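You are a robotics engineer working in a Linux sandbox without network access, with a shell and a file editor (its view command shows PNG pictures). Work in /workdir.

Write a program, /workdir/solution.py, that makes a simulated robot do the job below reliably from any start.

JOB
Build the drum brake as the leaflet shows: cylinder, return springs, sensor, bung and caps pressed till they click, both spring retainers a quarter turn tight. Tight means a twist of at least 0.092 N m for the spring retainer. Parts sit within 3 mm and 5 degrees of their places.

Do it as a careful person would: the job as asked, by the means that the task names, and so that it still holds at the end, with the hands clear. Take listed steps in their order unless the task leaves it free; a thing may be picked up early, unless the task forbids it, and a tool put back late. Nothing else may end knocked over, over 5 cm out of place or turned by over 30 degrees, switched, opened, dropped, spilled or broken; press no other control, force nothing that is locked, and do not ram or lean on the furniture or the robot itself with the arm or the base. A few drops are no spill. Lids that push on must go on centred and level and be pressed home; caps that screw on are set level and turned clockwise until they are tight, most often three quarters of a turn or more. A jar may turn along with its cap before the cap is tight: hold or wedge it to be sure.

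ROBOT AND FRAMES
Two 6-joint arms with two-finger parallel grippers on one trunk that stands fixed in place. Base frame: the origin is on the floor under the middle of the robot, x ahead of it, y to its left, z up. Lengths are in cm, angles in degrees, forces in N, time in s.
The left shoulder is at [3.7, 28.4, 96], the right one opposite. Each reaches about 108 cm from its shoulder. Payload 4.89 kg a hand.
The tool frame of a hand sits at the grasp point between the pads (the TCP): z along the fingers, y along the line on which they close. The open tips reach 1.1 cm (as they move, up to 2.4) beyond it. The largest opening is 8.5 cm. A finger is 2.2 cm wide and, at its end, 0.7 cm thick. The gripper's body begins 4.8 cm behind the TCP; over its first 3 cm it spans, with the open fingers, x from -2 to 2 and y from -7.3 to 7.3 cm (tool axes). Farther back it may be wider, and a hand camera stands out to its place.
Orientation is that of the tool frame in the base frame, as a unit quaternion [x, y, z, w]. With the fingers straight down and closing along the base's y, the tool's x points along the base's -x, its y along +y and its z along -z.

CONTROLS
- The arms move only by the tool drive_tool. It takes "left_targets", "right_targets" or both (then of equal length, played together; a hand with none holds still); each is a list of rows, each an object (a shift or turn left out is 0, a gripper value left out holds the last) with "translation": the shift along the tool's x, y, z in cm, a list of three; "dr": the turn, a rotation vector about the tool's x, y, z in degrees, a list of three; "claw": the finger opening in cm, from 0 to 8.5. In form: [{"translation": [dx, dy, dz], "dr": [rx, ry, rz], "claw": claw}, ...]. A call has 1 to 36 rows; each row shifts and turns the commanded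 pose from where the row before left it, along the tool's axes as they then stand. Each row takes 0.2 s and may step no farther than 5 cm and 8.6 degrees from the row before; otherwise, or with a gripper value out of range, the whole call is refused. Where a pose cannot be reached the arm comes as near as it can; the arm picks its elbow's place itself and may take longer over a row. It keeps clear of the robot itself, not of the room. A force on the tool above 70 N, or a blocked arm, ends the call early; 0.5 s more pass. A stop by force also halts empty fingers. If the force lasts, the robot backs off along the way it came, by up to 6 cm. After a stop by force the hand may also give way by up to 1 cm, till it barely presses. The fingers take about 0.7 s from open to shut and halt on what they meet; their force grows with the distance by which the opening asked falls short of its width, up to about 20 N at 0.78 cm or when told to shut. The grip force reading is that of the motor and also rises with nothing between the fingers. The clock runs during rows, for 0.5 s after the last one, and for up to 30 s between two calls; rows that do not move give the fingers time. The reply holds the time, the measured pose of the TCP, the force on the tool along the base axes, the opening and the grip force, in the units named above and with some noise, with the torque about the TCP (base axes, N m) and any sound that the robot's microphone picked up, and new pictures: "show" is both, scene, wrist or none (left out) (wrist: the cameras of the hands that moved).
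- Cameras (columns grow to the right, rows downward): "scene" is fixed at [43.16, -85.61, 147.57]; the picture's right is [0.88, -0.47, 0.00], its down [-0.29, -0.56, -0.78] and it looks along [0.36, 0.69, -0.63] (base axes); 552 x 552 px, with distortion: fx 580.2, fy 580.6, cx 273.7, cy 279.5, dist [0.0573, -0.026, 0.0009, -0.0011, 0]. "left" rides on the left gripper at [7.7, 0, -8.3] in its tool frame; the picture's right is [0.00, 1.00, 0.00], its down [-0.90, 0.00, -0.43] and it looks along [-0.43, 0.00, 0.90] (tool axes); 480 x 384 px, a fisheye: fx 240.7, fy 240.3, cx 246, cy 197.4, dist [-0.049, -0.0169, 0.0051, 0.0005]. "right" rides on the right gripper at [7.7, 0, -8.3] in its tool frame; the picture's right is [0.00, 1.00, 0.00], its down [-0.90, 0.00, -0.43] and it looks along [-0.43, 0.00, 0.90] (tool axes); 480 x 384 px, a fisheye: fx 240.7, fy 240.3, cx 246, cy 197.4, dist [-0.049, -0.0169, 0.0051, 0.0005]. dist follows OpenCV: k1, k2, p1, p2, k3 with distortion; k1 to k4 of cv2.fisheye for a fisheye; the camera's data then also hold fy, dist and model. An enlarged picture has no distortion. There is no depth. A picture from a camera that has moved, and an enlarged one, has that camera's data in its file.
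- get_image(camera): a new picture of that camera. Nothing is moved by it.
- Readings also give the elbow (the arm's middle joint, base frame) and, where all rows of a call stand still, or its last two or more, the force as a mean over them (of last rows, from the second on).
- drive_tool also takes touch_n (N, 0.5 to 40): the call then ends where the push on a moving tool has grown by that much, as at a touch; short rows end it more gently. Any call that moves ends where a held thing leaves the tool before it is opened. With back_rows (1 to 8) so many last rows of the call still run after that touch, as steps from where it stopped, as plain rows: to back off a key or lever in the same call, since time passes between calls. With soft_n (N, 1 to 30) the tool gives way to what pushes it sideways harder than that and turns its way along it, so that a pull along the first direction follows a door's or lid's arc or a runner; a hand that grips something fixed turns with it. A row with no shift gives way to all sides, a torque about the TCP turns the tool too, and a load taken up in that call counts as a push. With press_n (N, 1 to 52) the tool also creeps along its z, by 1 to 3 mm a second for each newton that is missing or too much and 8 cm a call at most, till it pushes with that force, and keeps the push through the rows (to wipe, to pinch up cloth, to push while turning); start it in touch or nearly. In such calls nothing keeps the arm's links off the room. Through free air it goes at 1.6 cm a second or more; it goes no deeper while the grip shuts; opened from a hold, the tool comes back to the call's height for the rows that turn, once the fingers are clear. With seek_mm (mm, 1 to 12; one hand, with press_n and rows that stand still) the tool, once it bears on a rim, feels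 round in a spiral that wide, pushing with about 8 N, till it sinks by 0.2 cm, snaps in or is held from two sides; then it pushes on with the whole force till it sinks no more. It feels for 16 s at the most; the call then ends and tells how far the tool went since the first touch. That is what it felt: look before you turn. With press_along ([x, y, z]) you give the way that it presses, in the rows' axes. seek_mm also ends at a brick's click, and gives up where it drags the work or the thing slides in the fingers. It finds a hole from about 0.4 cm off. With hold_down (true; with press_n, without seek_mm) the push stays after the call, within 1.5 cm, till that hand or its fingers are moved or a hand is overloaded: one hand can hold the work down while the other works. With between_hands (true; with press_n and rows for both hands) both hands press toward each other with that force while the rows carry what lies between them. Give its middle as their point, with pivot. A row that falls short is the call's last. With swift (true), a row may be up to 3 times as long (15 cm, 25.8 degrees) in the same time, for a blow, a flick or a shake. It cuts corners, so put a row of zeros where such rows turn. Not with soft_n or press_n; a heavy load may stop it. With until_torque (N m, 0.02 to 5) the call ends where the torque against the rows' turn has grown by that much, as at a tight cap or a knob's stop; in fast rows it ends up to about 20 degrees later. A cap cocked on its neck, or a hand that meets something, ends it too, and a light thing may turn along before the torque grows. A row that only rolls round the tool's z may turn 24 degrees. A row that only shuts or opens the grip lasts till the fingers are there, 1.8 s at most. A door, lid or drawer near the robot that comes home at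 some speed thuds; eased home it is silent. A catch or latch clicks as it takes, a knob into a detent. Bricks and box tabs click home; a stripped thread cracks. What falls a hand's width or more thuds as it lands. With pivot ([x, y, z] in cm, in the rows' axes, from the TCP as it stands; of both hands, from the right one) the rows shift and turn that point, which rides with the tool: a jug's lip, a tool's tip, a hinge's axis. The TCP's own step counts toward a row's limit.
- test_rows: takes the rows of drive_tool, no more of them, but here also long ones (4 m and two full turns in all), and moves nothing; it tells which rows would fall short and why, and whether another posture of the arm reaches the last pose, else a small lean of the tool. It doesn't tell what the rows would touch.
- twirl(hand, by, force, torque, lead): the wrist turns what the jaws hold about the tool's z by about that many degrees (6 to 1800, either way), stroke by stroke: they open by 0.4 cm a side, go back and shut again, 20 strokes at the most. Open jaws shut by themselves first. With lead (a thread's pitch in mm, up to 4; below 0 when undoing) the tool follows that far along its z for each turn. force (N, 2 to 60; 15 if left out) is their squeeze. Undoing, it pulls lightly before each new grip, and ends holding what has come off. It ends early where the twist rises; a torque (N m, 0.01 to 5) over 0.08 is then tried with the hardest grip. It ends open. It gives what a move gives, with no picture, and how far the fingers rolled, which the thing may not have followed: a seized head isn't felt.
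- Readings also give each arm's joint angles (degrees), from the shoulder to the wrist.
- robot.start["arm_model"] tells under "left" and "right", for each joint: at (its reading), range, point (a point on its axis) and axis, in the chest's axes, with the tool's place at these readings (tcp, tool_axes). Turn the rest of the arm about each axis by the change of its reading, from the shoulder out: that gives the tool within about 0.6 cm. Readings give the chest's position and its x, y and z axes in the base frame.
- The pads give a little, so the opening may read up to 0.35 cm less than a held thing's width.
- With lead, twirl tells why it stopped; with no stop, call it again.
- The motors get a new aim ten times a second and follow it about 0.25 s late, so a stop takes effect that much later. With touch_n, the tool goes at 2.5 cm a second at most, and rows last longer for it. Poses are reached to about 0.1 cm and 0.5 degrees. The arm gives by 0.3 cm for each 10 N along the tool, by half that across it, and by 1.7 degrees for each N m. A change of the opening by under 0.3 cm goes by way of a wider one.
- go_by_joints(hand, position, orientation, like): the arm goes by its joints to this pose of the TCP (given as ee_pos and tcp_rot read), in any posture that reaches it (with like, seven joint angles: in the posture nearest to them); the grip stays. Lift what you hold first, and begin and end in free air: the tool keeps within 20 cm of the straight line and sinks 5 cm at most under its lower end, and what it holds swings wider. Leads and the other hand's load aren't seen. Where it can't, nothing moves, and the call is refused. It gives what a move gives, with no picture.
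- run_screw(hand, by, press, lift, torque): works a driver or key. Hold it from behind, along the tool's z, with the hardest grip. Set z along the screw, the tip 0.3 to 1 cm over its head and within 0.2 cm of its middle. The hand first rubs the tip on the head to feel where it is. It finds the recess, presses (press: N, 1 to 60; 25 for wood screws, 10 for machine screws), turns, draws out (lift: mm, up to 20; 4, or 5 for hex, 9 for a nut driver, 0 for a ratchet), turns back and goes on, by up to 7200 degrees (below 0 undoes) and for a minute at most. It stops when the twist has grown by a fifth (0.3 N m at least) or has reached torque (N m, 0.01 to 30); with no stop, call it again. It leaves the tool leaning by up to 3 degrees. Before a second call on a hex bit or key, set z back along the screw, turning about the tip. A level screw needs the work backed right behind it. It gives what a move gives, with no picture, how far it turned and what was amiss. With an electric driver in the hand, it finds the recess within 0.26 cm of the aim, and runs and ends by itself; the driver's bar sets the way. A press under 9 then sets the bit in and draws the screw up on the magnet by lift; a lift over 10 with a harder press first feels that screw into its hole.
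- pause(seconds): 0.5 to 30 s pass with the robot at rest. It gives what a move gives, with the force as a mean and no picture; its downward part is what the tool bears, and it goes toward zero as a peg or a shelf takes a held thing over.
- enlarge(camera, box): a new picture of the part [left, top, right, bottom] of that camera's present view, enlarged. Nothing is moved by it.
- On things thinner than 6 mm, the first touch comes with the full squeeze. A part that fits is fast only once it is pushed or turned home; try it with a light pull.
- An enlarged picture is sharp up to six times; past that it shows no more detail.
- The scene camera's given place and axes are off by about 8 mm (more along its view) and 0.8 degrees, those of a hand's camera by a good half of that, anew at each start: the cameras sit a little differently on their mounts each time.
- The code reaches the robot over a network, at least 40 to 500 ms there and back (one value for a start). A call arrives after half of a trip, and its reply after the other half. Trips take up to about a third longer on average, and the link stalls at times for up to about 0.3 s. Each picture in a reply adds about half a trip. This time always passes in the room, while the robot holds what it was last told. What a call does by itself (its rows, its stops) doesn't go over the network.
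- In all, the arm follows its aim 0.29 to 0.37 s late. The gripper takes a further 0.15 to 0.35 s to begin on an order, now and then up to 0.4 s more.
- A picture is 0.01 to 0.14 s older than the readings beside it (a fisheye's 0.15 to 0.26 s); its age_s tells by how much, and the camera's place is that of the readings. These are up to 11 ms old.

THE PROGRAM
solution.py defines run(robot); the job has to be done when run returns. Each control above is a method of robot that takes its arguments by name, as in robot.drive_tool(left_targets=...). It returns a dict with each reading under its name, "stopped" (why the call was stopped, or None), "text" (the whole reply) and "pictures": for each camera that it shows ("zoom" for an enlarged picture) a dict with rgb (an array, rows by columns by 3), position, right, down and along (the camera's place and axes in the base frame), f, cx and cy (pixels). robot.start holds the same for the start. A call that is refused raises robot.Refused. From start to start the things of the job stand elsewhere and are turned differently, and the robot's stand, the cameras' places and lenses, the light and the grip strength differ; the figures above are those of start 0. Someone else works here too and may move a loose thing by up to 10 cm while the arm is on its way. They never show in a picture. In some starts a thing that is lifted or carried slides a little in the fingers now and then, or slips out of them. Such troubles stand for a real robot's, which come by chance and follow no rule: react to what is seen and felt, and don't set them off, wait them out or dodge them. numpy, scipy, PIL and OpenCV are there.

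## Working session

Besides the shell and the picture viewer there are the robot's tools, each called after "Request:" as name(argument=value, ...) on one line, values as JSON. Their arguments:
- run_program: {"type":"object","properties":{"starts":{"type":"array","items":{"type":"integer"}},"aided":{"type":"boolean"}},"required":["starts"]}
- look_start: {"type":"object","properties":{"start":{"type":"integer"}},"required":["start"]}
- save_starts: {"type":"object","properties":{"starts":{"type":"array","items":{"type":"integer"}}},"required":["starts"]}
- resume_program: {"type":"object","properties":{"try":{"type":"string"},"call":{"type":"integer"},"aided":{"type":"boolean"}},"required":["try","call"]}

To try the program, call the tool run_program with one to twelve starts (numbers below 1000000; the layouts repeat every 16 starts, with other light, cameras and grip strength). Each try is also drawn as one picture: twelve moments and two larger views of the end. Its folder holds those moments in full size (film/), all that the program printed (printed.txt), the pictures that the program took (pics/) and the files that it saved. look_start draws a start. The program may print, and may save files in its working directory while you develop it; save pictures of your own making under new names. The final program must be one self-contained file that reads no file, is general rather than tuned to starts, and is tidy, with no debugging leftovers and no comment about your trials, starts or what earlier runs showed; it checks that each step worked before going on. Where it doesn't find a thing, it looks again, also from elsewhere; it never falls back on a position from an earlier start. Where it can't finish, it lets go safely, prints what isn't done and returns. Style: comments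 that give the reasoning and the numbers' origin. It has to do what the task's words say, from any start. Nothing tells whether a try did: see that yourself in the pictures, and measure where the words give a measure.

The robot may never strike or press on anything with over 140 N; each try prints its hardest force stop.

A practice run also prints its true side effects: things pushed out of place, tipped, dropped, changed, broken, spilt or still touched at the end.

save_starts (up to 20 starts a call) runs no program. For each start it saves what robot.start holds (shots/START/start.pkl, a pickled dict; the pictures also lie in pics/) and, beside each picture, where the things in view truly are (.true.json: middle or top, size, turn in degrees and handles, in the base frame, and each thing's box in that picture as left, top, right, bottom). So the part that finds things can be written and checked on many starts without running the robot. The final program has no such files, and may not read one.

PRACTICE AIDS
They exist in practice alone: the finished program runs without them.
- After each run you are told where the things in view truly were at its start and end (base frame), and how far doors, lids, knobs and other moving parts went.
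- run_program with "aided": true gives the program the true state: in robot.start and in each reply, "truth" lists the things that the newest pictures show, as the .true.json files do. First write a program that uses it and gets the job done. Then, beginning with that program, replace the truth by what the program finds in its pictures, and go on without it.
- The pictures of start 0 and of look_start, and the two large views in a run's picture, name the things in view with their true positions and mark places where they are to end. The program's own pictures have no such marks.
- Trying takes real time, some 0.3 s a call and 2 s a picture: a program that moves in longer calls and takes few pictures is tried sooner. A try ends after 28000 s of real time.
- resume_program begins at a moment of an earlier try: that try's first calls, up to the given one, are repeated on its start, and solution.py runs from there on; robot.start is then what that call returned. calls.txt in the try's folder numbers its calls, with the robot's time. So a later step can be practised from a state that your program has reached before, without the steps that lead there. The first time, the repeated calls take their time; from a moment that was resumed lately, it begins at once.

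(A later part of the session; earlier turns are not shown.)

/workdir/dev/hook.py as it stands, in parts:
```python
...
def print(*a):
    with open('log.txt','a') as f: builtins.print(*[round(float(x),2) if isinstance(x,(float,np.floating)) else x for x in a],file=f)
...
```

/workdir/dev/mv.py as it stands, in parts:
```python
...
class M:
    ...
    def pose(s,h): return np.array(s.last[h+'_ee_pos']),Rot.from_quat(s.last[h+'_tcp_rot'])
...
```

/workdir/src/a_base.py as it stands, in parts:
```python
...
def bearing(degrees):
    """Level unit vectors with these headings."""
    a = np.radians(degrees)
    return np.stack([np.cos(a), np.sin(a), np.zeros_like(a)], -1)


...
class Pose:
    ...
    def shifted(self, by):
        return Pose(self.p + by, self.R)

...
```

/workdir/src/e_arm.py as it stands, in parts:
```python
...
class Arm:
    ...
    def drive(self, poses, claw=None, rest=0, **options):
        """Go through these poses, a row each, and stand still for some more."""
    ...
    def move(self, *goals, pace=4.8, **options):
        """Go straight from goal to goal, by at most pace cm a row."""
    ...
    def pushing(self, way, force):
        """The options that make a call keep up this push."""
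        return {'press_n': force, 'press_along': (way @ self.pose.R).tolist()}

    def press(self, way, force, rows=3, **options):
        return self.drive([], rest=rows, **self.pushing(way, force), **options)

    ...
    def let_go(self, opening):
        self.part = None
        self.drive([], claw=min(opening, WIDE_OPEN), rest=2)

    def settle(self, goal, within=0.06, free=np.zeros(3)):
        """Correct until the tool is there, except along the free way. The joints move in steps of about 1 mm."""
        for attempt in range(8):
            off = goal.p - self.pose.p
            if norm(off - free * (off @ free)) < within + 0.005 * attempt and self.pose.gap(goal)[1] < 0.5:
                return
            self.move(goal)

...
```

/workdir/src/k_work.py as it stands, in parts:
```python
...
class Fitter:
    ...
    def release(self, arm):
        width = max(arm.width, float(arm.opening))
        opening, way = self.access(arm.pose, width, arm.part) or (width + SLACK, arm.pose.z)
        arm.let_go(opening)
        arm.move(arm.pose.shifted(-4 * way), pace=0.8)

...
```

```bash
cd /workdir; cut -c1-150 runs/035_start48/log.txt | tail -n +10 | sed 's/stopped in row.*/touch/'
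```

```text
  slid 0.0 0.67 0.68
1
    enter False [-0.01 -0.1   0.07] [-2.6  2.2  2.1] 
    twist False [ 0.03 -0.12  0.09] [ 1.2  1.9 -1.3] 
    twist False [ 0.08 -0.1   0.11] [-0.9  1.   0.6] 
    twist False [ 0.05 -0.1   0.11] [-0.4  3.4  0.8] 
    twist False [ 0.1  -0.09  0.11] [-1.4  2.3  1. ] 
    2 False [ 0.08 -0.08  0.08] [0.5 0.4 2.5] 
    3 False [ 0.06 -0.08  0.04] [-0.7  1.3  2.4] 
    5 False [ 0.01 -0.1  -0.04] [ 0.2 -0.1  5.9] 
    end False [ 0.01 -0.1  -0.04] [ 0.2 -0.1  5.9] [(0, -89.0, [83.9, 5.1, 79.9]), (0, -149.0, [85.3, 7.3, 81.0])]
  ## 709 1973.3 snap None 8.5 3.48
    released True [-0.01 -0.15  0.65] [0.4 0.2 0.2] [(0, -87.0, [83.9, 5.1, 79.9]), (0, -149.0, [85.3, 7.4, 81.0])]
  ## 716 1983.0 pop None 8.5 1.47
1.5
    enter False [0.03 0.02 0.15] [-1.7  1.6  2.7] 
    twist False [ 0.03 -0.01  0.18] [-0.6  0.5  0.5] 
    twist False [ 0.02 -0.02  0.17] [-0.2 -1.   0.6] 
    twist False [ 0.04 -0.02  0.15] [0.8 0.5 0.6] 
    twist False [ 0.05 -0.03  0.16] [-0.3 -0.6  2.1] 
    2 False [ 0.03 -0.02  0.17] [-0.3  0.1  0.9] 
  ## 725 2003.9 snap None 8.5 1.47
    3 True [ 0.03 -0.    0.13] [-0.1  0.3  2.9] 
    end True [ 0.03 -0.    0.13] [-0.1  0.3  2.9] [(4, -88.0, [83.9, 5.1, 79.8]), (1, -149.0, [85.3, 7.4, 81.1])]
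    released True [ 0.09 -0.06  1.01] [0.5 0.3 0.3] [(5, -89.0, [83.9, 5.1, 79.8]), (1, -149.0, [85.3, 7.4, 81.1])]
  ## 733 2015.4 pop None 8.5 1.44
faster
    enter False [-0.   -0.02  0.24] [ 0.5  0.2 -0.1] 
  ## 737 2022.0 snap None 8.5 1.44
    end True [-0.    0.03 -0.03] [1.2 0.8 7.2] [(4, -89.0, [83.9, 5.1, 79.8]), (0, -150.0, [85.3, 7.4, 81.1])]
    released True [0.03 0.02 0.62] [-0.5  0.   1.2] [(5, -89.0, [83.9, 5.1, 79.8]), (1, -150.0, [85.3, 7.4, 81.1])]
  ## 747 2036.1 pop None 8.5 1.51
1
    enter False [ 0.01 -0.    0.28] [ 0.2 -0.4  0. ] 
    twist False [0.01 0.07 0.14] [ 0.   0.1 -0.2] 
    twist False [ 0.01  0.09 -0.02] [-0.3  0.   0.2] 
    twist False [ 0.02  0.09 -0.04] [-0.7  0.5  3.3] 
    twist False [ 0.02  0.09 -0.03] [-0.5  1.2  1.5] 
    2 False [ 0.01  0.09 -0.05] [-0.6  1.1  2.5] 
  ## 755 2052.9 snap None 8.5 1.51
    3 True [-0.04  0.03 -0.11] [1.4 1.6 2.9] 
    end True [-0.04  0.03 -0.11] [1.4 1.6 2.9] [(4, -89.0, [83.8, 5.2, 79.8]), (0, -151.0, [85.3, 7.5, 81.1])]
    released True [-0.03  0.05  0.79] [ 0.9  0.  -0.4] [(5, -89.0, [83.8, 5.3, 79.8]), (1, -151.0, [85.3, 7.6, 81.1])]
  ## 763 2064.3 pop None 8.5 1.46
2
    enter False [-0.01 -0.07  0.26] [-1.   1.8  0.1] 
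    twist False [ 0.05 -0.01 -0.02] [-1.2  1.6  2.5] 
    twist False [ 0.02 -0.01 -0.03] [-0.3  0.3  2.5] 
  ## 769 2075.7 snap None 8.5 1.46
    twist True [ 0.03 -0.   -0.05] [-0.4 -0.2  1.1] 
    end True [ 0.03 -0.   -0.05] [-0.4 -0.2  1.1] [(4, -91.0, [83.8, 5.2, 79.8]), (1, -151.0, [85.4, 7.4, 81.1])]
    released True [ 0.04 -0.01  0.91] [ 0.3 -0.6  0.3] [(5, -91.0, [83.8, 5.2, 79.7]), (1, -152.0, [85.4, 7.4, 81.1])]
  ## 777 2087.0 pop None 8.5 1.5
faster
    enter False [-0.02 -0.    0.23] [ 0.6  0.  -0.1] 
  ## 782 2095.2 snap None 8.5 1.5
    end True [-0.    0.03 -0.08] [-0.4  0.4  4.8] [(4, -91.0, [83.8, 5.2, 79.8]), (0, -152.0, [85.3, 7.5, 81.1])]
    released True [0.01 0.02 0.68] [0.2 0.  0. ] [(5, -91.0, [83.8, 5.2, 79.8]), (1, -153.0, [85.3, 7.4, 81.1])]
  ## 790 2106.6 pop None 8.5 1.47
1.5
    enter False [-0.02 -0.06  0.02] [-0.9  1.9  1.2] 
    twist False [ 0.06 -0.07 -0.  ] [-1.2  2.1  2.6] 
    twist False [ 0.06 -0.07  0.01] [-2.   2.1  0.1] 
    twist False [ 0.02 -0.06 -0.01] [0.3 1.7 1.8] 
    twist False [ 0.04 -0.08  0.01] [0.3 1.6 1.3] 
    2 False [ 0.02 -0.08  0.01] [-0.2  3.1  1.6] 
  ## 799 2127.5 snap None 8.5 1.47
    3 True [ 0.02 -0.04 -0.03] [-0.3  1.7  3.2] 
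    end True [ 0.02 -0.04 -0.03] [-0.3  1.7  3.2] [(4, -91.0, [83.8, 5.2, 79.8]), (0, -153.0, [85.3, 7.4, 81.1])]
    released True [ 0.05 -0.1   0.82] [-0.1 -0.7  0.2] [(5, -91.0, [83.8, 5.2, 79.8]), (1, -153.0, [85.3, 7.4, 81.1])]
  ## 806 2137.3 pop None 8.5 1.5
-1
    enter False [-0.   -0.02 -0.02] [-0.8  0.1 -0.4] 
    twist False [ 0.03 -0.01 -0.02] [ 1.4 -0.6 -0.3] 
    twist False [ 0.05 -0.03 -0.02] [-0.7 -0.3  0.7] 
    twist False [ 0.04 -0.02  0.01] [-0.9 -0.4  0.3] 
    twist False [ 0.04 -0.02  0.01] [-0.2 -0.3  0.4] 
    2 False [ 0.03 -0.03 -0.02] [ 0.  -0.1  1.3] 
  ## 815 2158.3 snap None 8.5 1.5
    3 True [ 0.02 -0.01 -0.04] [-0.8  0.2  2.9] 
    end True [ 0.02 -0.01 -0.04] [-0.8  0.2  2.9] [(4, -90.0, [83.8, 5.2, 79.8]), (0, -153.0, [85.4, 7.4, 81.1])]
    released True [-0.02 -0.02  0.76] [-0.4  0.9 -0.1] [(5, -90.0, [83.8, 5.2, 79.8]), (1, -152.0, [85.3, 7.5, 81.1])]
  ## 825 2172.0 pop None 8.5 1.48
faster
    enter False [0.01 0.02 0.27] [0.3 0.5 0. ] 
  ## 830 2179.9 snap None 8.5 1.48
    end True [0.04 0.04 0.01] [ 0.1 -0.5  6.8] [(4, -90.0, [83.8, 5.2, 79.8]), (1, -152.0, [85.4, 7.5, 81.1])]
    released True [0.05 0.03 0.68] [ 0.8 -0.1 -0.2] [(5, -90.0, [83.9, 5.2, 79.8]), (1, -152.0, [85.4, 7.5, 81.1])]
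  ## 838 2191.5 pop None 8.5 1.47
-1.5
    enter False [-0.02 -0.04  0.26] [-0.3 -0.9 -0.9] 
    twist False [-0.01 -0.01  0.09] [-1.3 -1.4  0.3] 
    twist False [-0.   -0.    0.01] [-2.1 -1.1  1.9] 
    twist False [-0.01 -0.01  0.02] [ 0.3 -0.5  1.6] 
    twist False [-0.   -0.01  0.02] [-0.9 -0.5  0.6] 
    2 False [-0.02 -0.02 -0.  ] [0.  0.5 2.6] 
  ## 846 2208.9 snap None 8.5 1.47
    3 True [-0.02 -0.   -0.02] [-2.6  0.1  2. ] 
    end True [-0.02 -0.   -0.02] [-2.6  0.1  2. ] [(5, -90.0, [83.9, 5.3, 79.8]), (0, -153.0, [85.4, 7.5, 81.1])]
    released True [-0.    0.02  0.88] [0.4 0.2 0. ] [(5, -90.0, [83.9, 5.3, 79.8]), (1, -152.0, [85.4, 7.5, 81.1])]
  ## 853 2218.8 pop None 8.5 1.48
1
    enter False [0.01 0.03 0.15] [-1.   0.9  0.6] 
    twist False [-0.04  0.02 -0.  ] [-0.2  0.4  0.5] 
    twist False [-0.06  0.03 -0.02] [0.3 0.1 1.5] 
    twist False [-0.08  0.02 -0.02] [1.6 0.  0. ] 
    twist False [-0.06  0.01 -0.02] [1.3 0.6 0.8] 
    2 False [-0.07  0.01 -0.04] [0.8 0.3 2.6] 
  ## 862 2236.7 snap None 8.5 1.48
    3 True [-0.04  0.04 -0.08] [0.9 0.7 2.7] 
    end True [-0.04  0.04 -0.08] [0.9 0.7 2.7] [(4, -91.0, [83.8, 5.3, 79.8]), (0, -153.0, [85.3, 7.5, 81.1])]
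    released True [-0.07  0.05  0.85] [ 0.1  0.5 -0.3] [(4, -90.0, [83.8, 5.3, 79.8]), (0, -153.0, [85.3, 7.6, 81.1])]
  ## 871 2247.9 pop None 8.5 1.48
1.5
    enter False [-0.05 -0.02  0.3 ] [-1.3  0.3  0.3] 
    twist False [-0.06  0.04  0.09] [1.2 0.9 1.7] 
    twist False [-0.06  0.02  0.07] [-0.6  0.   1.6] 
    twist False [-0.07  0.01  0.09] [-0.7  0.6  0.7] 
    twist False [-0.05 -0.    0.07] [-0.5  1.4  2.6] 
    2 False [-0.06  0.01  0.07] [0.7 1.2 2.7] 
  ## 881 2268.6 snap None 8.5 1.48
    3 True [-0.06  0.02  0.04] [0.  1.4 2.4] 
    end True [-0.06  0.02  0.04] [0.  1.4 2.4] [(5, -91.0, [83.8, 5.3, 79.8]), (0, -153.0, [85.4, 7.5, 81.1])]
    released True [-0.06 -0.    0.95] [-0.2  0.3 -0.2] [(5, -91.0, [83.8, 5.3, 79.8]), (1, -153.0, [85.4, 7.5, 81.1])]
  ## 888 2278.7 pop None 8.5 1.48
== END 888 2278.7 cpu 6.27 MB 218
```

```bash
cd /workdir; cat > dev/t_x.py <<'E'
LIMIT=9000
def flatten_pawl(arm,goal):
    robot=ROBOT
    def tr():
        t=robot.get_image(camera='scene').get('truth');t=t['things'] if isinstance(t,dict) else t
        return [(x['tilt'],x['yaw'],x['centre']) for x in t if 'pawl' in x['name'] or 'cap' in x['name'] and x['centre'][2]>80]
    def note(w,t=False): print('   ',w,arm.clicked,arm.pose.p-goal.p,arm.force,tr() if t else '')
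    def circle(c,r,f):
        arm.drive([c.shifted(r*w+(arm.pose.p-c.p)*Z) for w in bearing(np.arange(-90,310,30))],rest=1,**arm.pushing(-Z,f))
    part=arm.part;hold=arm.hold;axis=(goal@hold).p
    t=robot.get_image(camera='scene').get('truth');t=t['things'] if isinstance(t,dict) else t
    print([x for x in t if 'pawl' in x['name']])
    for n in range(12):
        print(n)
        arm.move(goal.shifted(Z));arm.settle(goal.shifted(Z),free=Z);arm.clicked=False
        arm.move(goal.shifted(.2*Z), pace=0.1, touch_n=2)
        for radius in (0.08, 0.16):
            if arm.pose.p[2] > goal.p[2] + 0.31: circle(arm.pose,radius,1.5)
        centred=arm.pose
        for lift in (.12,.09,.06,0):
            arm.press(-Y,4.5,rows=4);arm.press(PLUMB,6,rows=8);arm.press(PLUMB,1,rows=8);note('eased')
            if not arm.clicked: arm.move(arm.pose.shifted(lift*Z))
            for k in range(8):
                if arm.clicked or arm.pose.p[1]>centred.p[1]+.03: break
                arm.move(arm.pose.shifted(.1*Y),pace=.05)
            note(f'back{k}')
            if arm.clicked: break
        note('end',1);here=arm.pose
        arm.let_go(3.5);arm.move(arm.pose.shifted(1*Z),pace=.8);note('released',1)
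        arm.move(goal,pace=.3);arm.settle(goal)
        arm.drive([],claw=0,rest=2);arm.part=part
        if n in (1,4,7):
            for k in range(14):
                if not arm.clicked: break
                arm.move(arm.pose.shifted(.07*Z),rest=2);note('pull')
        arm.move(arm.pose.shifted(1.2*Z),pace=.2)
    raise Stop
E
```

```text
(no output)
```

Request:
resume_program(try="031_start48", call=663, aided=true)

```text
start 48: the program ran to its end; ended at 3502 s after 789 calls; force stops 0; side effects: none; picture: runs/036_start48/film.png
truly, at the start (base frame, cm): brake piston middle [77.3, 47.5, 75.2], turned 116.0 degrees; brake piston middle [61.2, 45.0, 75.2], turned -76.0 degrees; silver brake shoe middle [83.1, 12.5, 75.9], turned -99.0 degrees; blue brake shoe middle [73.5, -14.8, 75.9], turned -130.0 degrees; adjuster strut middle [79.5, 36.5, 76.7], turned -90.0 degrees; yellow hold-down spring middle [85.7, -58.2, 75.1], turned 80.0 degrees; yellow hold-down spring middle [93.4, -19.8, 75.1], turned -131.0 degrees; handbrake lever middle [103.8, -40.3, 74.6], turned 40.0 degrees; adjuster pawl middle [89.6, -36.8, 75.3], turned 86.0 degrees; wheel cylinder middle [101.3, 30.0, 76.1], turned -99.0 degrees; red return spring middle [83.6, 36.2, 75.5], turned -96.0 degrees; green return spring middle [95.4, 43.6, 75.2], turned -157.0 degrees; spring retainer middle [73.6, -50.9, 74.4], turned 51.0 degrees; spring retainer middle [77.7, -28.1, 74.4], turned 73.0 degrees; white pivot cap middle [87.8, -51.7, 74.5], turned -141.0 degrees; white pivot cap middle [92.4, -50.2, 74.5], turned 119.0 degrees
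truly, at the end (base frame, cm): brake piston middle [89.3, 1.5, 79.1], turned 90.0 degrees; brake piston middle [89.3, -3.6, 79.1], turned -91.0 degrees; silver brake shoe middle [80.0, 5.3, 79.2], turned -90.0 degrees; blue brake shoe middle [80.1, -7.3, 79.2], turned -90.0 degrees; adjuster strut middle [83.5, -1.0, 79.4], turned -90.0 degrees; yellow hold-down spring middle [79.7, -10.2, 80.4], turned 141.0 degrees; yellow hold-down spring middle [79.7, 8.2, 80.4], turned -56.0 degrees; handbrake lever middle [80.6, -6.9, 79.9], turned -90.0 degrees; adjuster pawl middle [83.8, 5.2, 79.8], turned -89.0 degrees; wheel cylinder middle [89.3, -1.0, 78.4], turned -90.0 degrees; red return spring middle [86.1, -1.0, 79.5], turned -90.0 degrees; green return spring middle [73.9, -1.0, 79.5], turned -90.0 degrees; spring retainer middle [79.7, -10.2, 82.0], turned -3.0 degrees; spring retainer middle [79.7, 8.2, 82.0], turned -99.0 degrees; white pivot cap middle [87.8, -51.7, 74.5], turned -141.0 degrees; white pivot cap middle [83.1, 8.0, 80.0], turned -158.0 degrees
```

```bash
cd /workdir; cut -c1-600 runs/036_start48/log.txt | tail -n +10 | sed 's/stopped in row.*/touch/'
```

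```text
  slid 0.0 0.74 0.77
[{'name': 'adjuster pawl', 'centre': [83.7, 5.2, 79.8], 'size': [6.0, 4.6, 1.2], 'yaw': -89.0, 'tilt': 5, 'foot_top_z': [78.9, 80.7]}]
0
    eased False [-0.01 -0.14 -0.07] [-0.2  3.4  0.8] 
  ## 708 1964.6 snap None 8.46 1.48
    back3 True [-0.06  0.   -0.04] [ 2.3  0.2 -0.3] 
    end True [-0.06  0.   -0.04] [ 2.3  0.2 -0.3] [(2, -89.0, [83.7, 5.1, 79.8]), (1, -142.0, [85.2, 7.4, 81.0])]
    released True [-0.03  0.    0.97] [-0.1 -0.8 -0.6] [(1, -89.0, [83.7, 5.1, 79.9]), (0, -142.0, [85.2, 7.4, 81.0])]
  ## 715 1974.9 pop None 8.46 1.49
1
    eased False [-0.04 -0.18  0.01] [2.2 6.  0.4] 
  ## 723 1989.5 snap None 8.46 1.49
    back2 True [-0.02 -0.04  0.03] [2.1 3.5 1.1] 
    end True [-0.02 -0.04  0.03] [2.1 3.5 1.1] [(3, -89.0, [83.7, 5.1, 79.8]), (1, -142.0, [85.2, 7.4, 81.0])]
    released True [-0.1  -0.13  1.  ] [0.5 0.1 0. ] [(2, -89.0, [83.7, 5.1, 79.8]), (0, -142.0, [85.2, 7.4, 81.0])]
    pull True [ 0.04  0.05 -0.  ] [ 0.1  0.1 -3. ] 
    pull True [0.04 0.05 0.04] [-0.2 -0.1 -4.6] 
    pull True [0.05 0.05 0.06] [-1.1 -0.6 -5.2] 
  ## 733 2004.1 pop None 8.46 1.49
    pull False [ 0.02 -0.04  0.32] [ 0.1 -0.2 -1.5] 
2
    eased False [-0.04 -0.11 -0.06] [ 4.3  5.8 -0.2] 
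    back4 False [-0.03  0.05  0.07] [3.2 0.  2.9] 
  ## 747 2030.9 snap None 8.46 1.49
    eased True [-0.09 -0.05 -0.04] [ 5.4  4.3 -0.8] 
    back0 True [-0.09 -0.05 -0.04] [ 5.4  4.3 -0.8] 
    end True [-0.09 -0.05 -0.04] [ 5.4  4.3 -0.8] [(1, -90.0, [83.7, 5.1, 79.9]), (1, -142.0, [85.2, 7.3, 81.0])]
    released True [-0.17 -0.17  1.01] [-0.4 -0.1  0. ] [(0, -90.0, [83.7, 5.1, 79.9]), (0, -142.0, [85.2, 7.4, 81.0])]
  ## 756 2044.2 pop None 8.46 1.48
3
    eased False [-0.04 -0.17  0.01] [1.2 3.7 1.3] 
  ## 765 2060.1 snap None 8.46 1.48
    back2 True [-0.03 -0.04  0.04] [ 0.7 -0.4  0.1] 
    end True [-0.03 -0.04  0.04] [ 0.7 -0.4  0.1] [(2, -90.0, [83.7, 5.1, 79.8]), (1, -142.0, [85.2, 7.4, 81.0])]
    released True [-0.05 -0.04  0.98] [-0.2 -0.1  0.1] [(1, -90.0, [83.7, 5.1, 79.9]), (0, -142.0, [85.2, 7.4, 81.0])]
  ## 773 2071.8 pop None 8.46 1.49
4
    eased False [ 0.04 -0.36  0.52] [-0.3 -0.4  2.4] 
    back5 False [-0.06  0.14  0.55] [ 0.2 -0.3 -0.3] 
    eased False [-0.06 -0.46  0.55] [-0.3  0.2  0.3] 
    back6 False [-0.06  0.12  0.54] [0.5 0.4 0.5] 
    eased False [-0.09 -0.52  0.55] [ 0.6 -0.3  0.7] 
    back6 False [-0.18  0.09  0.57] [ 0.3 -0.6 -0.1] 
    eased False [-0.18 -0.51  0.53] [-0.7  0.6  0.3] 
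    back6 False [-0.3   0.12  0.55] [ 0.4 -0.1  0.4] 
    end False [-0.3   0.12  0.55] [ 0.4 -0.1  0.4] [(5, -90.0, [83.7, 5.2, 79.8]), (1, -142.0, [85.0, 7.6, 81.6])]
    released False [-0.28  0.13  1.5 ] [ 0.2 -0.3  0.7] [(5, -90.0, [83.7, 5.2, 79.8]), (35, -140.0, [84.8, 7.7, 81.3])]
5
    eased False [-0.04 -0.23 -0.18] [0.3 6.6 2.7] 
  ## 835 2172.5 snap None 8.46 1.49
    back5 True [-0.07  0.05 -0.09] [ 0.5 -0.8  2.5] 
    end True [-0.07  0.05 -0.09] [ 0.5 -0.8  2.5] [(4, -90.0, [83.7, 5.2, 79.8]), (1, -131.0, [85.2, 7.5, 81.1])]
    released True [-0.08  0.05  0.85] [ 0.4 -0.4 -1.1] [(5, -90.0, [83.7, 5.2, 79.8]), (1, -131.0, [85.2, 7.5, 81.1])]
  ## 842 2182.0 pop None 8.46 1.47
6
    eased False [-0.01 -0.2  -0.15] [0.4 6.3 1.4] 
  ## 852 2199.5 snap None 8.46 1.47
    back4 True [-0.05 -0.01 -0.03] [ 2.  -0.8  1.5] 
    end True [-0.05 -0.01 -0.03] [ 2.  -0.8  1.5] [(4, -90.0, [83.7, 5.2, 79.8]), (1, -131.0, [85.2, 7.4, 81.1])]
    released True [-0.06  0.02  0.91] [ 0.4 -0.1  0.4] [(5, -91.0, [83.7, 5.2, 79.8]), (1, -132.0, [85.2, 7.4, 81.1])]
  ## 859 2209.4 pop None 8.46 1.47
7
    eased False [ 0.01 -0.19 -0.12] [1.2 5.9 0.1] 
  ## 870 2227.8 snap None 8.46 1.47
    back4 True [-0.05  0.03 -0.05] [ 2.2 -0.9  0.4] 
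    end True [-0.05  0.03 -0.05] [ 2.2 -0.9  0.4] [(4, -91.0, [83.7, 5.2, 79.8]), (0, -132.0, [85.2, 7.4, 81.1])]
    released True [-0.03  0.08  0.97] [-0.6 -1.   0.4] [(5, -91.0, [83.7, 5.2, 79.8]), (1, -133.0, [85.2, 7.4, 81.1])]
    pull True [-0.02  0.   -0.01] [0.2 0.3 0. ] 
    pull True [-0.02  0.   -0.01] [ 0.3 -0.6 -2.9] 
  ## 884 2246.2 pop None 8.46 1.47
    pull False [0.01 0.02 0.26] [-0.3  0.2 -0.3] 
8
    eased False [ 0.05 -0.45  0.47] [ 0.3 -0.3  2.4] 
    back6 False [-0.02  0.14  0.48] [0.2 1.1 0.6] 
    eased False [ 0.   -0.47  0.46] [0.2 0.2 0.7] 
    back6 False [-0.08  0.08  0.48] [ 0.1 -0.6  0. ] 
    eased False [-0.04 -0.48  0.49] [0.2 0.6 0.4] 
    back6 False [-0.08  0.09  0.47] [ 1.3  0.4 -0.1] 
    eased False [-0.1 -0.5  0.5] [-0.1  0.5  0.9] 
    back6 False [-0.12  0.07  0.48] [-0.1 -0.3 -0.9] 
    end False [-0.12  0.07  0.48] [-0.1 -0.3 -0.9] [(5, -91.0, [83.7, 5.2, 79.8]), (0, -134.0, [85.1, 7.5, 81.6])]
    released False [-0.18  0.15  1.46] [-0.5  0.4 -0.7] [(5, -91.0, [83.7, 5.2, 79.8])]
  ## 934 2328.1  touch
!! TROUBLE 934 2328.1 pic 11 ['bring', 'flatten_pawl', 'move', 'drive'] [array([ 57.96,  56.07, 104.  ]), array([84.79,  6.86, 83.52])] truly [[87.8, -51.7, 74.5], [83.1, 8.0, 80.0]]
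pivot cap: it slipped out of the fingers
  follow 11 pivot ca 0.87 -> pivot ca 0.04 [85.04  7.71 81.05] -0.66
  follow 15 pivot ca 0.6 -> pivot ca 0.18 [83.54  1.98 78.47] -0.13
  follow 17 pivot ca 0.55 -> pivot ca 0.53 [83.22  7.9  79.86] 0.06
!! TROUBLE 954 2374.9 pic 19 ['pick', 'first'] [array([78.02, 20.7 , 84.06]), array([ 57.69, -55.91, 104.19])] truly [[87.8, -51.7, 74.5], [83.1, 8.0, 80.0]]
pivot cap: no hand can get at it
  follow 19 pivot ca 0.53 -> pivot ca 0.64 [83.04  8.01 80.03] 0.1
!! TROUBLE 959 2384.1 pic 21 ['pick', 'first'] [array([83.75, 11.48, 87.07]), array([ 57.67, -55.94, 104.2 ])] truly [[87.8, -51.7, 74.5], [83.1, 8.0, 80.0]]
pivot cap: no hand can get at it
  follow 21 pivot ca 0.64 -> pivot ca 0.62 [83.07  8.05 80.04] 0.07
!! TROUBLE 964 2394.5 pic 23 ['pick', 'first'] [array([82.57,  7.42, 88.11]), array([ 57.67, -55.94, 104.2 ])] truly [[87.8, -51.7, 74.5], [83.1, 8.0, 80.0]]
pivot cap: no hand can get at it
  follow 23 pivot ca 0.62 -> pivot ca 0.49 [83.07  8.05 80.04] 0.07
  follow 27 pivot ca 0.56 -> pivot ca -0.09 [83.15  3.58 79.75] 0.51
  follow 29 pivot ca 0.46 -> pivot ca 0.49 [83.09  8.04 80.03] 0.04
  follow 31 pivot ca 0.44 -> pivot ca 0.32 [83.51  1.44 78.39] 0.03
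  follow 33 pivot ca 0.39 -> pivot ca 0.06 [83.11  2.55 81.07] 0.58
  follow 35 pivot ca 0.39 -> pivot ca 0.04 [83.35  0.06 80.99] 0.16
  follow 37 pivot ca 0.37 -> pivot ca -0.06 [83.62 -1.66 81.82] 0.38
  follow 39 pivot ca 0.32 -> pivot ca -0.04 [83.51 -1.75 77.06] -0.42
  follow 41 pivot ca 0.3 -> pivot ca 0.24 [84.94 -5.36 78.49] 0.14
  follow 43 pivot ca 0.26 -> pivot ca 0.14 [88.71  1.09 81.4 ] 0.83
  sweep 45
  follow 57 pivot ca 0.42 -> pivot ca 0.12 [ 87.87 -11.58  75.72] 0.39
  follow 59 pivot ca 0.41 -> pivot ca 0.12 [90.54 33.77 76.72] 0.98
  follow 61 pivot ca 0.32 -> spring r 0.14 [66.06 40.38 76.69] 0.1
  follow 63 pivot ca 0.29 -> spring r 0.08 [68.35 31.19 76.99] -0.03
  follow 65 pivot ca 0.28 -> pivot ca -0.21 [ 86.31 -38.04  75.56] -0.4
  follow 67 pivot ca 0.28 -> pivot ca 0.3 [ 95.36 -42.71  75.45] 0.36
  follow 69 pivot ca 0.27 -> pivot ca 0.18 [68.04 30.92 77.34] -0.36
!! TROUBLE 1062 2604.7 pic 71 ['pick', 'first'] [array([68.29, 34.13, 84.54]), array([ 95.38, -40.96,  82.63])] truly [[87.8, -51.7, 74.5], [83.1, 8.0, 80.0]]
pivot cap: no hand can get at it
  follow 71 pivot ca 0.49 -> pivot ca 0.49 [83.07  8.02 80.07] 0.05
  follow 75 pivot ca 0.59 -> pivot ca 0.08 [82.91  3.55 79.72] 0.16
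  follow 77 pivot ca 0.51 -> pivot ca 0.49 [83.07  8.04 80.05] 0.1
  follow 79 pivot ca 0.5 -> pivot ca 0.04 [83.07  2.26 80.98] 0.47
  follow 81 pivot ca 0.43 -> pivot ca 0.03 [83.01  3.44 79.99] -0.4
  follow 83 pivot ca 0.4 -> pivot ca 0.04 [83.63 -3.14 81.16] 0.53
  follow 85 pivot ca 0.4 -> pivot ca 0.21 [83.58  1.   78.3 ] 0.14
  follow 87 pivot ca 0.36 -> pivot ca 0.09 [83.54  0.85 80.66] 0.15
  follow 89 pivot ca 0.34 -> pivot ca 0.11 [84.02 -2.88 78.23] -0.42
  sweep 91
  follow 103 pivot ca 0.36 -> spring r 0.16 [ 95.48 -41.94  74.71] -0.23
  follow 105 pivot ca 0.36 -> pivot ca 0.24 [91.13 32.71 76.6 ] 0.3
  follow 107 pivot ca 0.29 -> spring r 0.19 [66.97 41.04 76.56] 0.09
  follow 109 pivot ca 0.29 -> spring r 0.07 [66.53 33.2  77.21] -0.12
  follow 111 pivot ca 0.26 -> spring r 0.08 [68.8  40.89 75.94] 0.16
!! TROUBLE 1151 2816.1 pic 113 ['pick', 'first'] [array([60.53, 49.82, 83.92]), array([100.67, -50.63,  84.01])] truly [[87.8, -51.7, 74.5], [83.1, 8.0, 80.0]]
pivot cap: no hand can get at it
  follow 113 pivot ca 0.49 -> pivot ca 0.49 [83.06  8.02 80.05] 0.05
  follow 117 pivot ca 0.57 -> pivot ca 0.04 [83.22  2.42 81.05] 0.22
  follow 119 pivot ca 0.56 -> pivot ca 0.02 [82.85  3.4  80.04] 0.06
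  follow 121 pivot ca 0.47 -> pivot ca 0.49 [83.07  8.02 80.05] 0.04
  follow 123 pivot ca 0.46 -> pivot ca 0.03 [83.31 -0.08 80.98] 0.18
  follow 125 pivot ca 0.37 -> pivot ca 0.2 [70.69 -0.02 80.67] 0.57
  follow 127 pivot ca 0.36 -> pivot ca 0.13 [83.03  3.98 80.63] 0.35
  follow 129 pivot ca 0.32 -> pivot ca -0.13 [83.62 -2.21 81.84] 0.37
  follow 131 pivot ca 0.31 -> pivot ca 0.15 [84.58 -5.08 77.76] 0.05
  sweep 133
  follow 145 pivot ca 0.39 -> pivot ca 0.23 [85.42 31.4  76.58] 0.29
  follow 147 pivot ca 0.38 -> pivot ca 0.15 [90.79 32.65 76.94] 0.07
  follow 149 pivot ca 0.37 -> pivot ca 0.16 [ 85.79 -38.3   76.13] 0.84
  follow 151 pivot ca 0.35 -> pivot ca 0.31 [ 91.79 -42.46  75.95] 0.72
  follow 153 pivot ca 0.34 -> pivot ca 0.12 [ 87.3  -11.84  75.29] 0.49
  follow 155 pivot ca 0.27 -> pivot ca 0.28 [67.49 32.14 76.46] -0.5
  follow 157 pivot ca 0.27 -> pivot ca 0.09 [67.25 29.75 76.23] 0.04
  follow 159 pivot ca 0.26 -> pivot ca 0.06 [67.63 40.44 76.16] 0.73
!! TROUBLE 1250 3025.9 pic 161 ['pick', 'first'] [array([63.07, 51.29, 84.2 ]), array([ 86.11, -11.78,  85.34])] truly [[87.8, -51.7, 74.5], [83.1, 8.0, 80.0]]
pivot cap: no hand can get at it
  follow 161 pivot ca 0.49 -> pivot ca 0.49 [83.08  7.99 80.03] 0.05
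  follow 165 pivot ca 0.57 -> pivot ca 0.04 [82.95  2.4  80.99] 0.56
  follow 167 pivot ca 0.55 -> pivot ca 0.15 [82.89  3.55 79.69] 0.12
  follow 169 pivot ca 0.48 -> pivot ca 0.47 [83.11  7.92 80.06] 0.97
  follow 171 pivot ca 0.48 -> pivot ca 0.11 [84.31  3.89 79.98] 0.4
  follow 173 pivot ca 0.38 -> pivot ca 0.26 [71.24 -0.18 81.22] 0.45
  follow 175 pivot ca 0.35 -> pivot ca -0.0 [83.72 -0.86 81.03] 0.5
  follow 177 pivot ca 0.32 -> pivot ca 0.15 [84.56 -6.14 78.7 ] -0.54
  follow 179 pivot ca 0.29 -> pivot ca 0.09 [87.47 -3.94 77.39] 0.99
  sweep 181
  follow 193 pivot ca 0.42 -> pivot ca 0.21 [ 86.26 -12.22  75.  ] 0.53
  follow 195 pivot ca 0.4 -> pivot ca 0.17 [90.57 33.75 76.71] 1.0
  follow 197 pivot ca 0.39 -> pivot ca 0.3 [ 91.72 -42.48  75.96] 0.82
  follow 199 pivot ca 0.32 -> pivot ca 0.22 [67.47 40.22 76.35] 0.4
  follow 201 pivot ca 0.32 -> pivot ca 0.0 [68.52 40.38 76.86] -0.17
  follow 203 pivot ca 0.3 -> pivot ca 0.2 [81.69 11.65 74.9 ] 0.29
  follow 205 pivot ca 0.29 -> pivot ca 0.24 [67.46 32.21 76.3 ] -0.58
  follow 207 pivot ca 0.27 -> spring r 0.18 [67.18 32.16 77.82] 0.53
!! TROUBLE 1351 3252.6 pic 209 ['pick', 'first'] [array([77.29, 23.21, 83.37]), array([ 91.79, -44.36,  84.02])] truly [[87.8, -51.7, 74.5], [83.1, 8.0, 80.0]]
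pivot cap: no hand can get at it
  follow 209 pivot ca 0.49 -> pivot ca 0.49 [83.06  8.03 80.05] 0.09
  follow 213 pivot ca 0.51 -> pivot ca -0.04 [83.03  3.74 80.09] -0.58
  follow 215 pivot ca 0.46 -> pivot ca 0.34 [83.14  7.85 79.92] 1.0
  follow 217 pivot ca 0.45 -> pivot ca 0.01 [84.09  0.39 81.15] 0.77
  follow 219 pivot ca 0.4 -> pivot ca -0.08 [83.6  -3.75 81.95] 0.37
  follow 221 pivot ca 0.39 -> pivot ca 0.22 [71.01 -0.27 80.96] 0.57
  follow 223 pivot ca 0.33 -> pivot ca 0.06 [83.87 -0.91 77.95] -0.43
  follow 225 pivot ca 0.31 -> pivot ca -0.04 [84.18  4.01 78.4 ] 0.6
  follow 227 pivot ca 0.29 -> pivot ca 0.04 [84.48  2.08 77.97] 0.11
  follow 229 pivot ca 0.27 -> pivot ca 0.1 [80.83  8.97 80.39] 0.97
  sweep 231
  follow 243 pivot ca 0.37 -> pivot ca 0.16 [90.56 33.82 76.68] 1.0
  follow 245 pivot ca 0.37 -> pivot ca 0.22 [ 86.79 -11.95  74.96] 0.52
  follow 247 pivot ca 0.32 -> spring r 0.13 [79.45 10.63 78.03] 0.1
  follow 249 pivot ca 0.31 -> pivot ca 0.08 [68.42 40.51 77.12] 0.23
  follow 251 pivot ca 0.26 -> pivot ca 0.13 [67.34 40.84 76.7 ] -0.71
  follow 253 pivot ca 0.26 -> pivot ca 0.1 [67.5  32.27 76.23] 0.86
!! TROUBLE 1448 3486.3 pic 255 ['pick', 'first'] [array([72.09, 43.57, 84.1 ]), array([ 86.29, -11.62,  85.32])] truly [[87.8, -51.7, 74.5], [83.1, 8.0, 80.0]]
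pivot cap: no hand can get at it
Stopped: the pivot cap could not be fitted. Not fitted: pivot cap, pivot cap.
   tilts [('e piston', 4), ('e piston', 38), ('ter pawl', 5), ('ivot cap', 86)]
== END 1452 3501.5 cpu 164.01 MB 243
```

```bash
cd /workdir
cat src/h_bench.py src/j_eyes.py
```

```text
# ---------------------------------------------------------------------------- what lies where

SURE = 0.52  # true parts score 0.55 to 0.9
LOOSE, RESTING = (1, 1, 0.5, 12, 12, 30), (1, 1, 0.005, 0.05, 0.05, 30)  # how far a fit may move a part
SCORE = operator.attrgetter('score')


class Part:
    def __init__(self, kind, pose, score):
        self.kind, self.body, self.pose, self.score = kind, kind.body, pose, score
        self.seated = False

    @property
    def middle(self):
        return self.pose(self.body.centre)

    def covers(self, body, pose, eye):
        """Whether, seen from the eye, most of that body lies within this loose part's outline."""
        if self.seated or norm(pose(body.centre) - self.middle) > self.body.radius + 3:
            return False
        points, eye = (self.pose.inv @ pose)(body.core[:40]), self.pose.inv(eye)
        rays = points[:, None] + np.arange(-3, 3, 0.2)[:, None] * unit(eye - points)[:, None]
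        return (self.body.distance(rays, 0.2).min(1) < 0.1).mean() > 0.5


class Bench:
    """All that is known about the things on the bench."""

    def __init__(self, brake, leaflet):
        self.brake, self.leaflet, self.parts = brake, leaflet, []
        self.missed = []  # where the part in work seemed to be, but could not be taken up
        self.level = brake.p[2] + BENCH
        self.fixed = [(PLATE, brake), (TRAYS, brake)]
        self.floor = Relief.level(self.level).plus([(TRAYS, brake), (LEAFLET, leaflet)])
        self.ground = self.floor.plus([(PLATE, brake)])
        # for travelling: a loose part that has not been found yet may lie anywhere
        self.skyline = Relief.level(self.level + 5).plus([(LEAFLET, leaflet), (BRAKE_TOP, brake)])
        self.relief = self.ground

    def update(self, add=None, remove=None):
        self.parts = [part for part in [*self.parts, add] if part not in (None, remove)]
        self.relief = self.ground.plus(self.things())
        if add and (add.pose(add.body.skin)[:, 2] > self.skyline.height(add.pose(add.body.skin), 0) + 0.5).any():
            self.skyline = self.skyline.plus([(add.body, add.pose)])

    def things(self):
        return [(part.body, part.pose) for part in self.parts]

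    def hollows(self):
        return Hollows(self.floor, [(PLATE, self.brake)] + self.things())

    def loose(self, kind):
        return [part for part in self.parts if part.kind is kind and not part.seated]

    def off_limits(self, points, eye):
        """Which points are beyond the bench's edges, or behind the leaflet as seen from the eye."""
        x, y, _ = np.moveaxis(self.brake.inv(points), -1, 0)
        out = (y < BENCH_FRONT - 5) | (abs(x) > BENCH_HALF + 3)
        local, eye = self.leaflet.inv(points), self.leaflet.inv(eye)
        normal = LEAFLET_SLOPE @ Z
        on_face = eye + (local - eye) * (eye @ normal / ((eye - local) @ normal))[..., None]
        for spot in (local, on_face):
            out |= (abs(spot[..., 0]) < LEAFLET_HALF + 1) & (spot[..., 1] > -0.8)
        return out

    def lowered(self, kind, pose, eye, relief):
        """The pose moved along the line of sight until the part lies level on what is under it; and leaning, if it may."""
        body = kind.body
        sight = pose(body.centre) - eye
        if (norm((pose(body.core[:100]) - self.brake.p)[:, :2]) < PLATE_RADIUS).mean() < 0.85:
            relief = self.floor  # it may reach in under the plate
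        for _ in range(2):
            support = np.median(relief.height(pose(body.core[:200]), 0))
            pose = pose.shifted(sight * (support - pose(body.skin)[:, 2].min()) / sight[2])
        points, balance = pose(body.core[:400]), pose(kind.balance)
        if body.radius < 3 or np.ptp(relief.height(points, 0)) < 0.3:
            return [pose]
        # the lowest that its weight can get, by a lift and two small tilts, with no point under the ground
        lift, *slope = linprog(X, -np.c_[np.ones(len(points)), (points - balance)[:, :2]], points[:, 2] - relief.height(points, 0),
                               bounds=[(None, None), (-0.4, 0.4), (-0.4, 0.4)]).x
        if kind.bar:
            slope = pose.R[:2, 0] * (pose.R[:2, 0] @ slope)
        return [pose, pose.turned(swing(Z, Z - np.r_[slope, 0]), balance).shifted(sight * lift / sight[2])]

    def judged(self, kind, pose, views, cap=1.0, give=LOOSE, reaches=(0.6, 0.3, 0.15)):
        """The part fitted to the views, scored by its edges, its colour, and by whether it neither floats nor sinks in."""
        body = kind.body
        things = self.fixed + [(part.body, part.pose) for part in self.parts
                               if norm(part.middle - pose(body.centre)) < part.body.radius + body.radius + 5]
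        fit = Fit(body, pose, views, reaches, things, (pose, np.eye(3), give), most=int(90 + 20 * body.radius))
        points = fit.pose(thinned(body.skin, 500))
        gap = min(points[:, 2].min() - self.level, *(other.distance(at.inv(points)).min() for other, at in things))
        overlap = sum((other.distance(at.inv(fit.pose(body.core[:200])), 0.0) < -0.05).mean() for other, at in things)
        overlap += any(norm(fit.pose(body.centre) - self.brake((*at, TRAY + 0.3))) < 0.6 for at in SOCKETS)  # they look like caps
        tint = max(view.tint_match(kind, fit.pose) for view in views)
        score = ((0.7 * fit.score + 0.3 * fit.weakest) * (0.6 + 0.4 * tint) * min(1, 0.5 + fit.seen)
                 - 0.3 * max(abs(gap) - 0.15, 0) - overlap)
        return Part(kind, fit.pose, min(score - kind.oddness(fit.pose), cap))

    def polished(self, part, views):
        """The best fit that can be got to from this one."""
        for _ in range(3):
            part, *rivals = (self.judged(part.kind, pose, views, reaches=(0.5, 0.25, 0.12))
                             for pose in variants(part.kind, part.pose))
            best = max(rivals, key=SCORE)
            if best.score < part.score + 0.02:
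                break
            part = best
        part = self.judged(part.kind, right_way_round(part.kind, part.pose, views), views, reaches=(0.15, 0.08))
        if part.kind.round:  # so simple a shape may fit by chance, but then it leaves other edges unexplained
            part.score += 0.3 * (np.mean([view.explained(part.kind, part.pose) for view in views]) - 0.8)
        else:
            part.score += part.kind.oddness(part.pose)
        return part

    def identify(self, kinds, views, middles, span, tries=20):
        """What may be parts of these kinds, besides the known ones, within the span of the views' middles."""
        guesses = {kind: [] for kind in kinds}
        half = max(span) + 1.3 * max(kind.body.radius for kind in kinds) + 1
        for view, middle in zip(views, middles):
            chart = Chart(view, middle, half, self.fixed + self.things(), self.off_limits)
            for kind in kinds:
                matches = list(chart.guesses(kind, span))
                if matches:
                    tint = view.tint_match(kind, stacked([pose for _, pose in matches]))
                    guesses[kind] += [(score * (0.6 + 0.4 * t), pose, view) for (score, pose), t in zip(matches, tint)]
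        relief, found = self.ground.plus([(part.body, part.pose) for part in self.parts if part.seated]), []
        for kind in kinds:
            tried = []
            for likeness, pose, view in sorted(guesses[kind], key=lambda guess: -guess[0]):
                if len(tried) < tries and not any(part.covers(kind.body, pose, view.eye.p) for part in self.parts):
                    poses = self.lowered(kind, pose, view.eye.p, relief)
                    if not any(kind.alike(poses[0], other, 0.7, 25) for other in tried):
                        tried.append(poses[0])
                        middle = poses[0](kind.body.centre)
                        near = sorted((v for v in set(views) if v is view or v.shows(middle, 15)), key=lambda v: norm(v.eye.p - middle))
                        found += [self.judged(kind, pose, near[:3], likeness + 0.05, give) for pose in poses for give in (LOOSE, RESTING)]
        return found


# ---------------------------------------------------------------------------- looking

SIGHTS = sight_line(*lattice(range(0, 360, 20), (25, 38, 50, 62, 75)).T)
SWEEP_SPAN = 14.5, 13


class Eyes:
    """Finds the parts with the hands' cameras: a sweep over the bench gives leads, close looks settle them."""

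    def __init__(self, arms):
        self.arms = arms
        brake = locate_plate(arms)
        views, middles = self.sweep(brake, 0, Relief.level(brake.p[2] + 6))
        for arm, own in zip(arms, np.split(np.array(views), 2)):
            arm.cast = np.median([chroma(view.rgb[::9, ::9]) for view in own], (0, 1, 2))
            for view in own:
                view.cast = arm.cast
        beyond = [Chart(view, at, 24) for view, at in zip(views, middles) if norm(at - brake(25 * Y)) < 35]
        leaflet = find_leaflet(beyond, brake)
        if leaflet is None:
            raise Trouble("the leaflet's stand, which the hands have to keep clear of, was not found")
        self.bench = Bench(brake, leaflet)
        self.swept = views, middles

    def sweep(self, brake, slant, relief):
        """Views that cover the bench with a good overlap, and their middles."""
        views, middles = [], []
        for arm in self.arms:
            arm.other.park(relief)
            for ahead, aside in ((-9, 13), (19, 13), (19, 32), (19, 51), (-9, 51), (-9, 32)):
                middles.append(brake((-aside * arm.side, ahead, BENCH + 1.3)))
                views.append(overview(arm, middles[-1], slant, relief))
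        return views, middles

    def viewpoints(self, part, radius, earlier):
        """(arm, tool pose) with a free view of the part from another side than before, the best first."""
        middle, bench = part.middle, self.bench
        rays = part.pose(thinned(part.body.skin, 40))[:, None] - SIGHTS[:, None, None] * np.arange(0.5, 25, 0.5)[:, None]
        poor = (6 * (bench.relief.gap(rays, 0) < -0.1).mean(1) + abs(angle(SIGHTS, -Z) - 36) / 15
                + 3 * part.kind.bar * abs(SIGHTS @ part.pose.R[:, 0]))
        for view in earlier:
            poor += np.maximum(60 - angle(SIGHTS, middle - view.eye.p), 0) / 8
        sight, spin = lattice(range(len(SIGHTS)), range(0, 360, 30)).T
        choices, costs = [], []
        for arm, distance, off in itertools.product(self.arms, max(17, 2.3 * radius) * np.array([1, 1.3, 1.7]), (-10, 5, 21)):
            if abs(off - 5) + np.degrees(np.arcsin(radius / distance)) < 27:  # else the fingers are in the picture
                tools = arm.aimed(middle, distance, SIGHTS[sight], spin, off)
                way = (norm(tools.p - arm.pose.p) / 30 + angle(tools.z, arm.pose.z) / 80 + (angle(tools.z, -Z) / 55) ** 4
                       + abs(arm.posture(tools)[1] - arm.posture(arm.pose)[1]) / 120)
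                choices.append((arm, tools))
                costs.append(poor[sight] + distance / 7 + way + arm.strain(tools, bench.skyline))
        for i, j in zip(*cheapest(np.array(costs))):
            arm, tools = choices[i]
            if arm.headroom(tools[j], bench.skyline) > 1.5:
                yield arm, tools[j]

    def views_of(self, part, around):
        """Two views of where this part is thought to be, and of so many cm around it."""
        views, radius = [], part.body.radius + around
        while len(views) < 2:
            arm, tool = first(self.viewpoints(part, radius, views), 'there is no place from which to see it')
            if norm((arm.other.pose.p - part.middle)[:2]) < radius + 18:
                arm.other.park(self.bench.skyline)
            arm.travel(tool, self.bench.skyline, rest=2)
            views.append(arm.look(outline(part.body, part.pose, around)))
        return views

    def follow(self, lead):
        """The part that a close look shows at a lead, if any. The small round ones are easily taken for each other."""
        bench, views = self.bench, self.views_of(lead, 1.8)
        kinds = [kind for kind in KINDS if kind is lead.kind or kind.round and lead.kind.round]
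        rivals = bench.identify(kinds, views, [lead.middle] * 2, (1.5, 1.5), tries=6)
        rivals.append(bench.judged(lead.kind, lead.pose, views))
        top = max(part.score for part in rivals)
        best = {part.kind: part for part in sorted(rivals, key=SCORE) if part.kind is lead.kind or part.score > top - 0.15}
        part = max((bench.polished(part, views) for part in best.values()), key=SCORE)
        if sum(norm(part.middle - place) < 1 for place in bench.missed) > 2:  # perhaps it only looks like the part
            part.score = min(part.score, SURE - 0.03)
        return part

    def searches(self, kind, last):
        """Lists of leads: where it was last, round about there, and from ever new sweeps over the whole bench."""
        bench = self.bench
        if last:
            last.pose = last.pose.shifted(-max(bench.relief.gap(last.pose(last.body.skin), 0) - 0.2, 0) * Z)
            yield [last]
            arm = min(self.arms, key=lambda one: norm(one.base - last.middle))
            arm.other.park(bench.skyline)
            # it may have fallen on the bench, on the plate or on the parts there
            middles = [np.r_[last.middle[:2], bench.level + height] for height in (1.3, 4, 6.5)]
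            views = [overview(arm, middles[0], slant, bench.skyline) for slant in (7 * Y, -7 * Y)]
            yield bench.identify([kind], views * 3, np.repeat(middles, 2, 0), (13, 13))
        else:
            yield bench.identify([kind], *self.swept, SWEEP_SPAN)
        for slant in (-10 * X, 9 * Y, -9 * Y, -16 * X):
            self.swept = self.sweep(bench.brake, slant, bench.skyline)
            yield bench.identify([kind], *self.swept, SWEEP_SPAN, tries=30)

    def find(self, kind, last=None):
        """Find a loose part of this kind that is not yet known; last is where it was lost sight of."""
        bench, tried, seen = self.bench, [], []
        for searched, leads in enumerate(self.searches(kind, last), -bool(last)):
            for lead in sorted(leads, key=SCORE, reverse=True):
                if (lead is last or lead.score > 0.25) and not (
                        any(norm(lead.middle - other.middle) < 1.2 for other in tried)
                        or any(part.covers(lead.body, lead.pose, lead.middle + 40 * Z) for part in bench.parts)):
                    part = self.follow(lead)
                    tried += [lead] * (lead is not last)
                    seen += [part] * (part.kind is kind)
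                    if part.score > SURE:
                        bench.update(add=part)
                        if part.kind is kind:
                            return part
            # The longer nothing better turns up, the likelier it is that a doubtful find was right.
            part = max(seen, key=SCORE, default=None)
            if part and part.score > SURE - 0.04 * searched:
                bench.update(add=part)
                return part
        raise Missing(f'no {kind.name} was found')

    def take_stock(self):
        """Find all parts, the large ones first, so that the hands can keep clear of them."""
        for kind in sorted(KINDS, key=lambda one: -one.body.radius):
            with contextlib.suppress(Trouble, Missing):  # a hidden part is looked for again when its turn comes
                while len(self.bench.loose(kind)) < len(kind.seats):
                    self.find(kind)


def overview(arm, middle, slant, relief):
    """A view of 35 cm of the bench from 41 cm up; the hand leans a little, to reach farther."""
    lean = turn(Y, -15) @ frame(-arm.side * X, -Z) @ turn(Y, 8)
    up = 41 * Z + slant
    lean = swing(Z, up) @ lean
    tool = Pose(middle + up - lean @ arm.mount.p, lean)
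    while arm.posture(tool)[0] > REACH - 1:
        tool = tool.shifted(-unit((tool.p - arm.base) * (1, 1, 0)))
    arm.travel(tool, relief, claw=WIDE_OPEN, rest=2)
    return arm.look(middle + lattice((-17.5, 17.5), (-17.5, 17.5), [0]))


def outline(body, pose, around):
    """Points that span a body and so many cm around it."""
    return ball(pose(thinned(body.skin, 200))[:, None], around).reshape(-1, 3)
```

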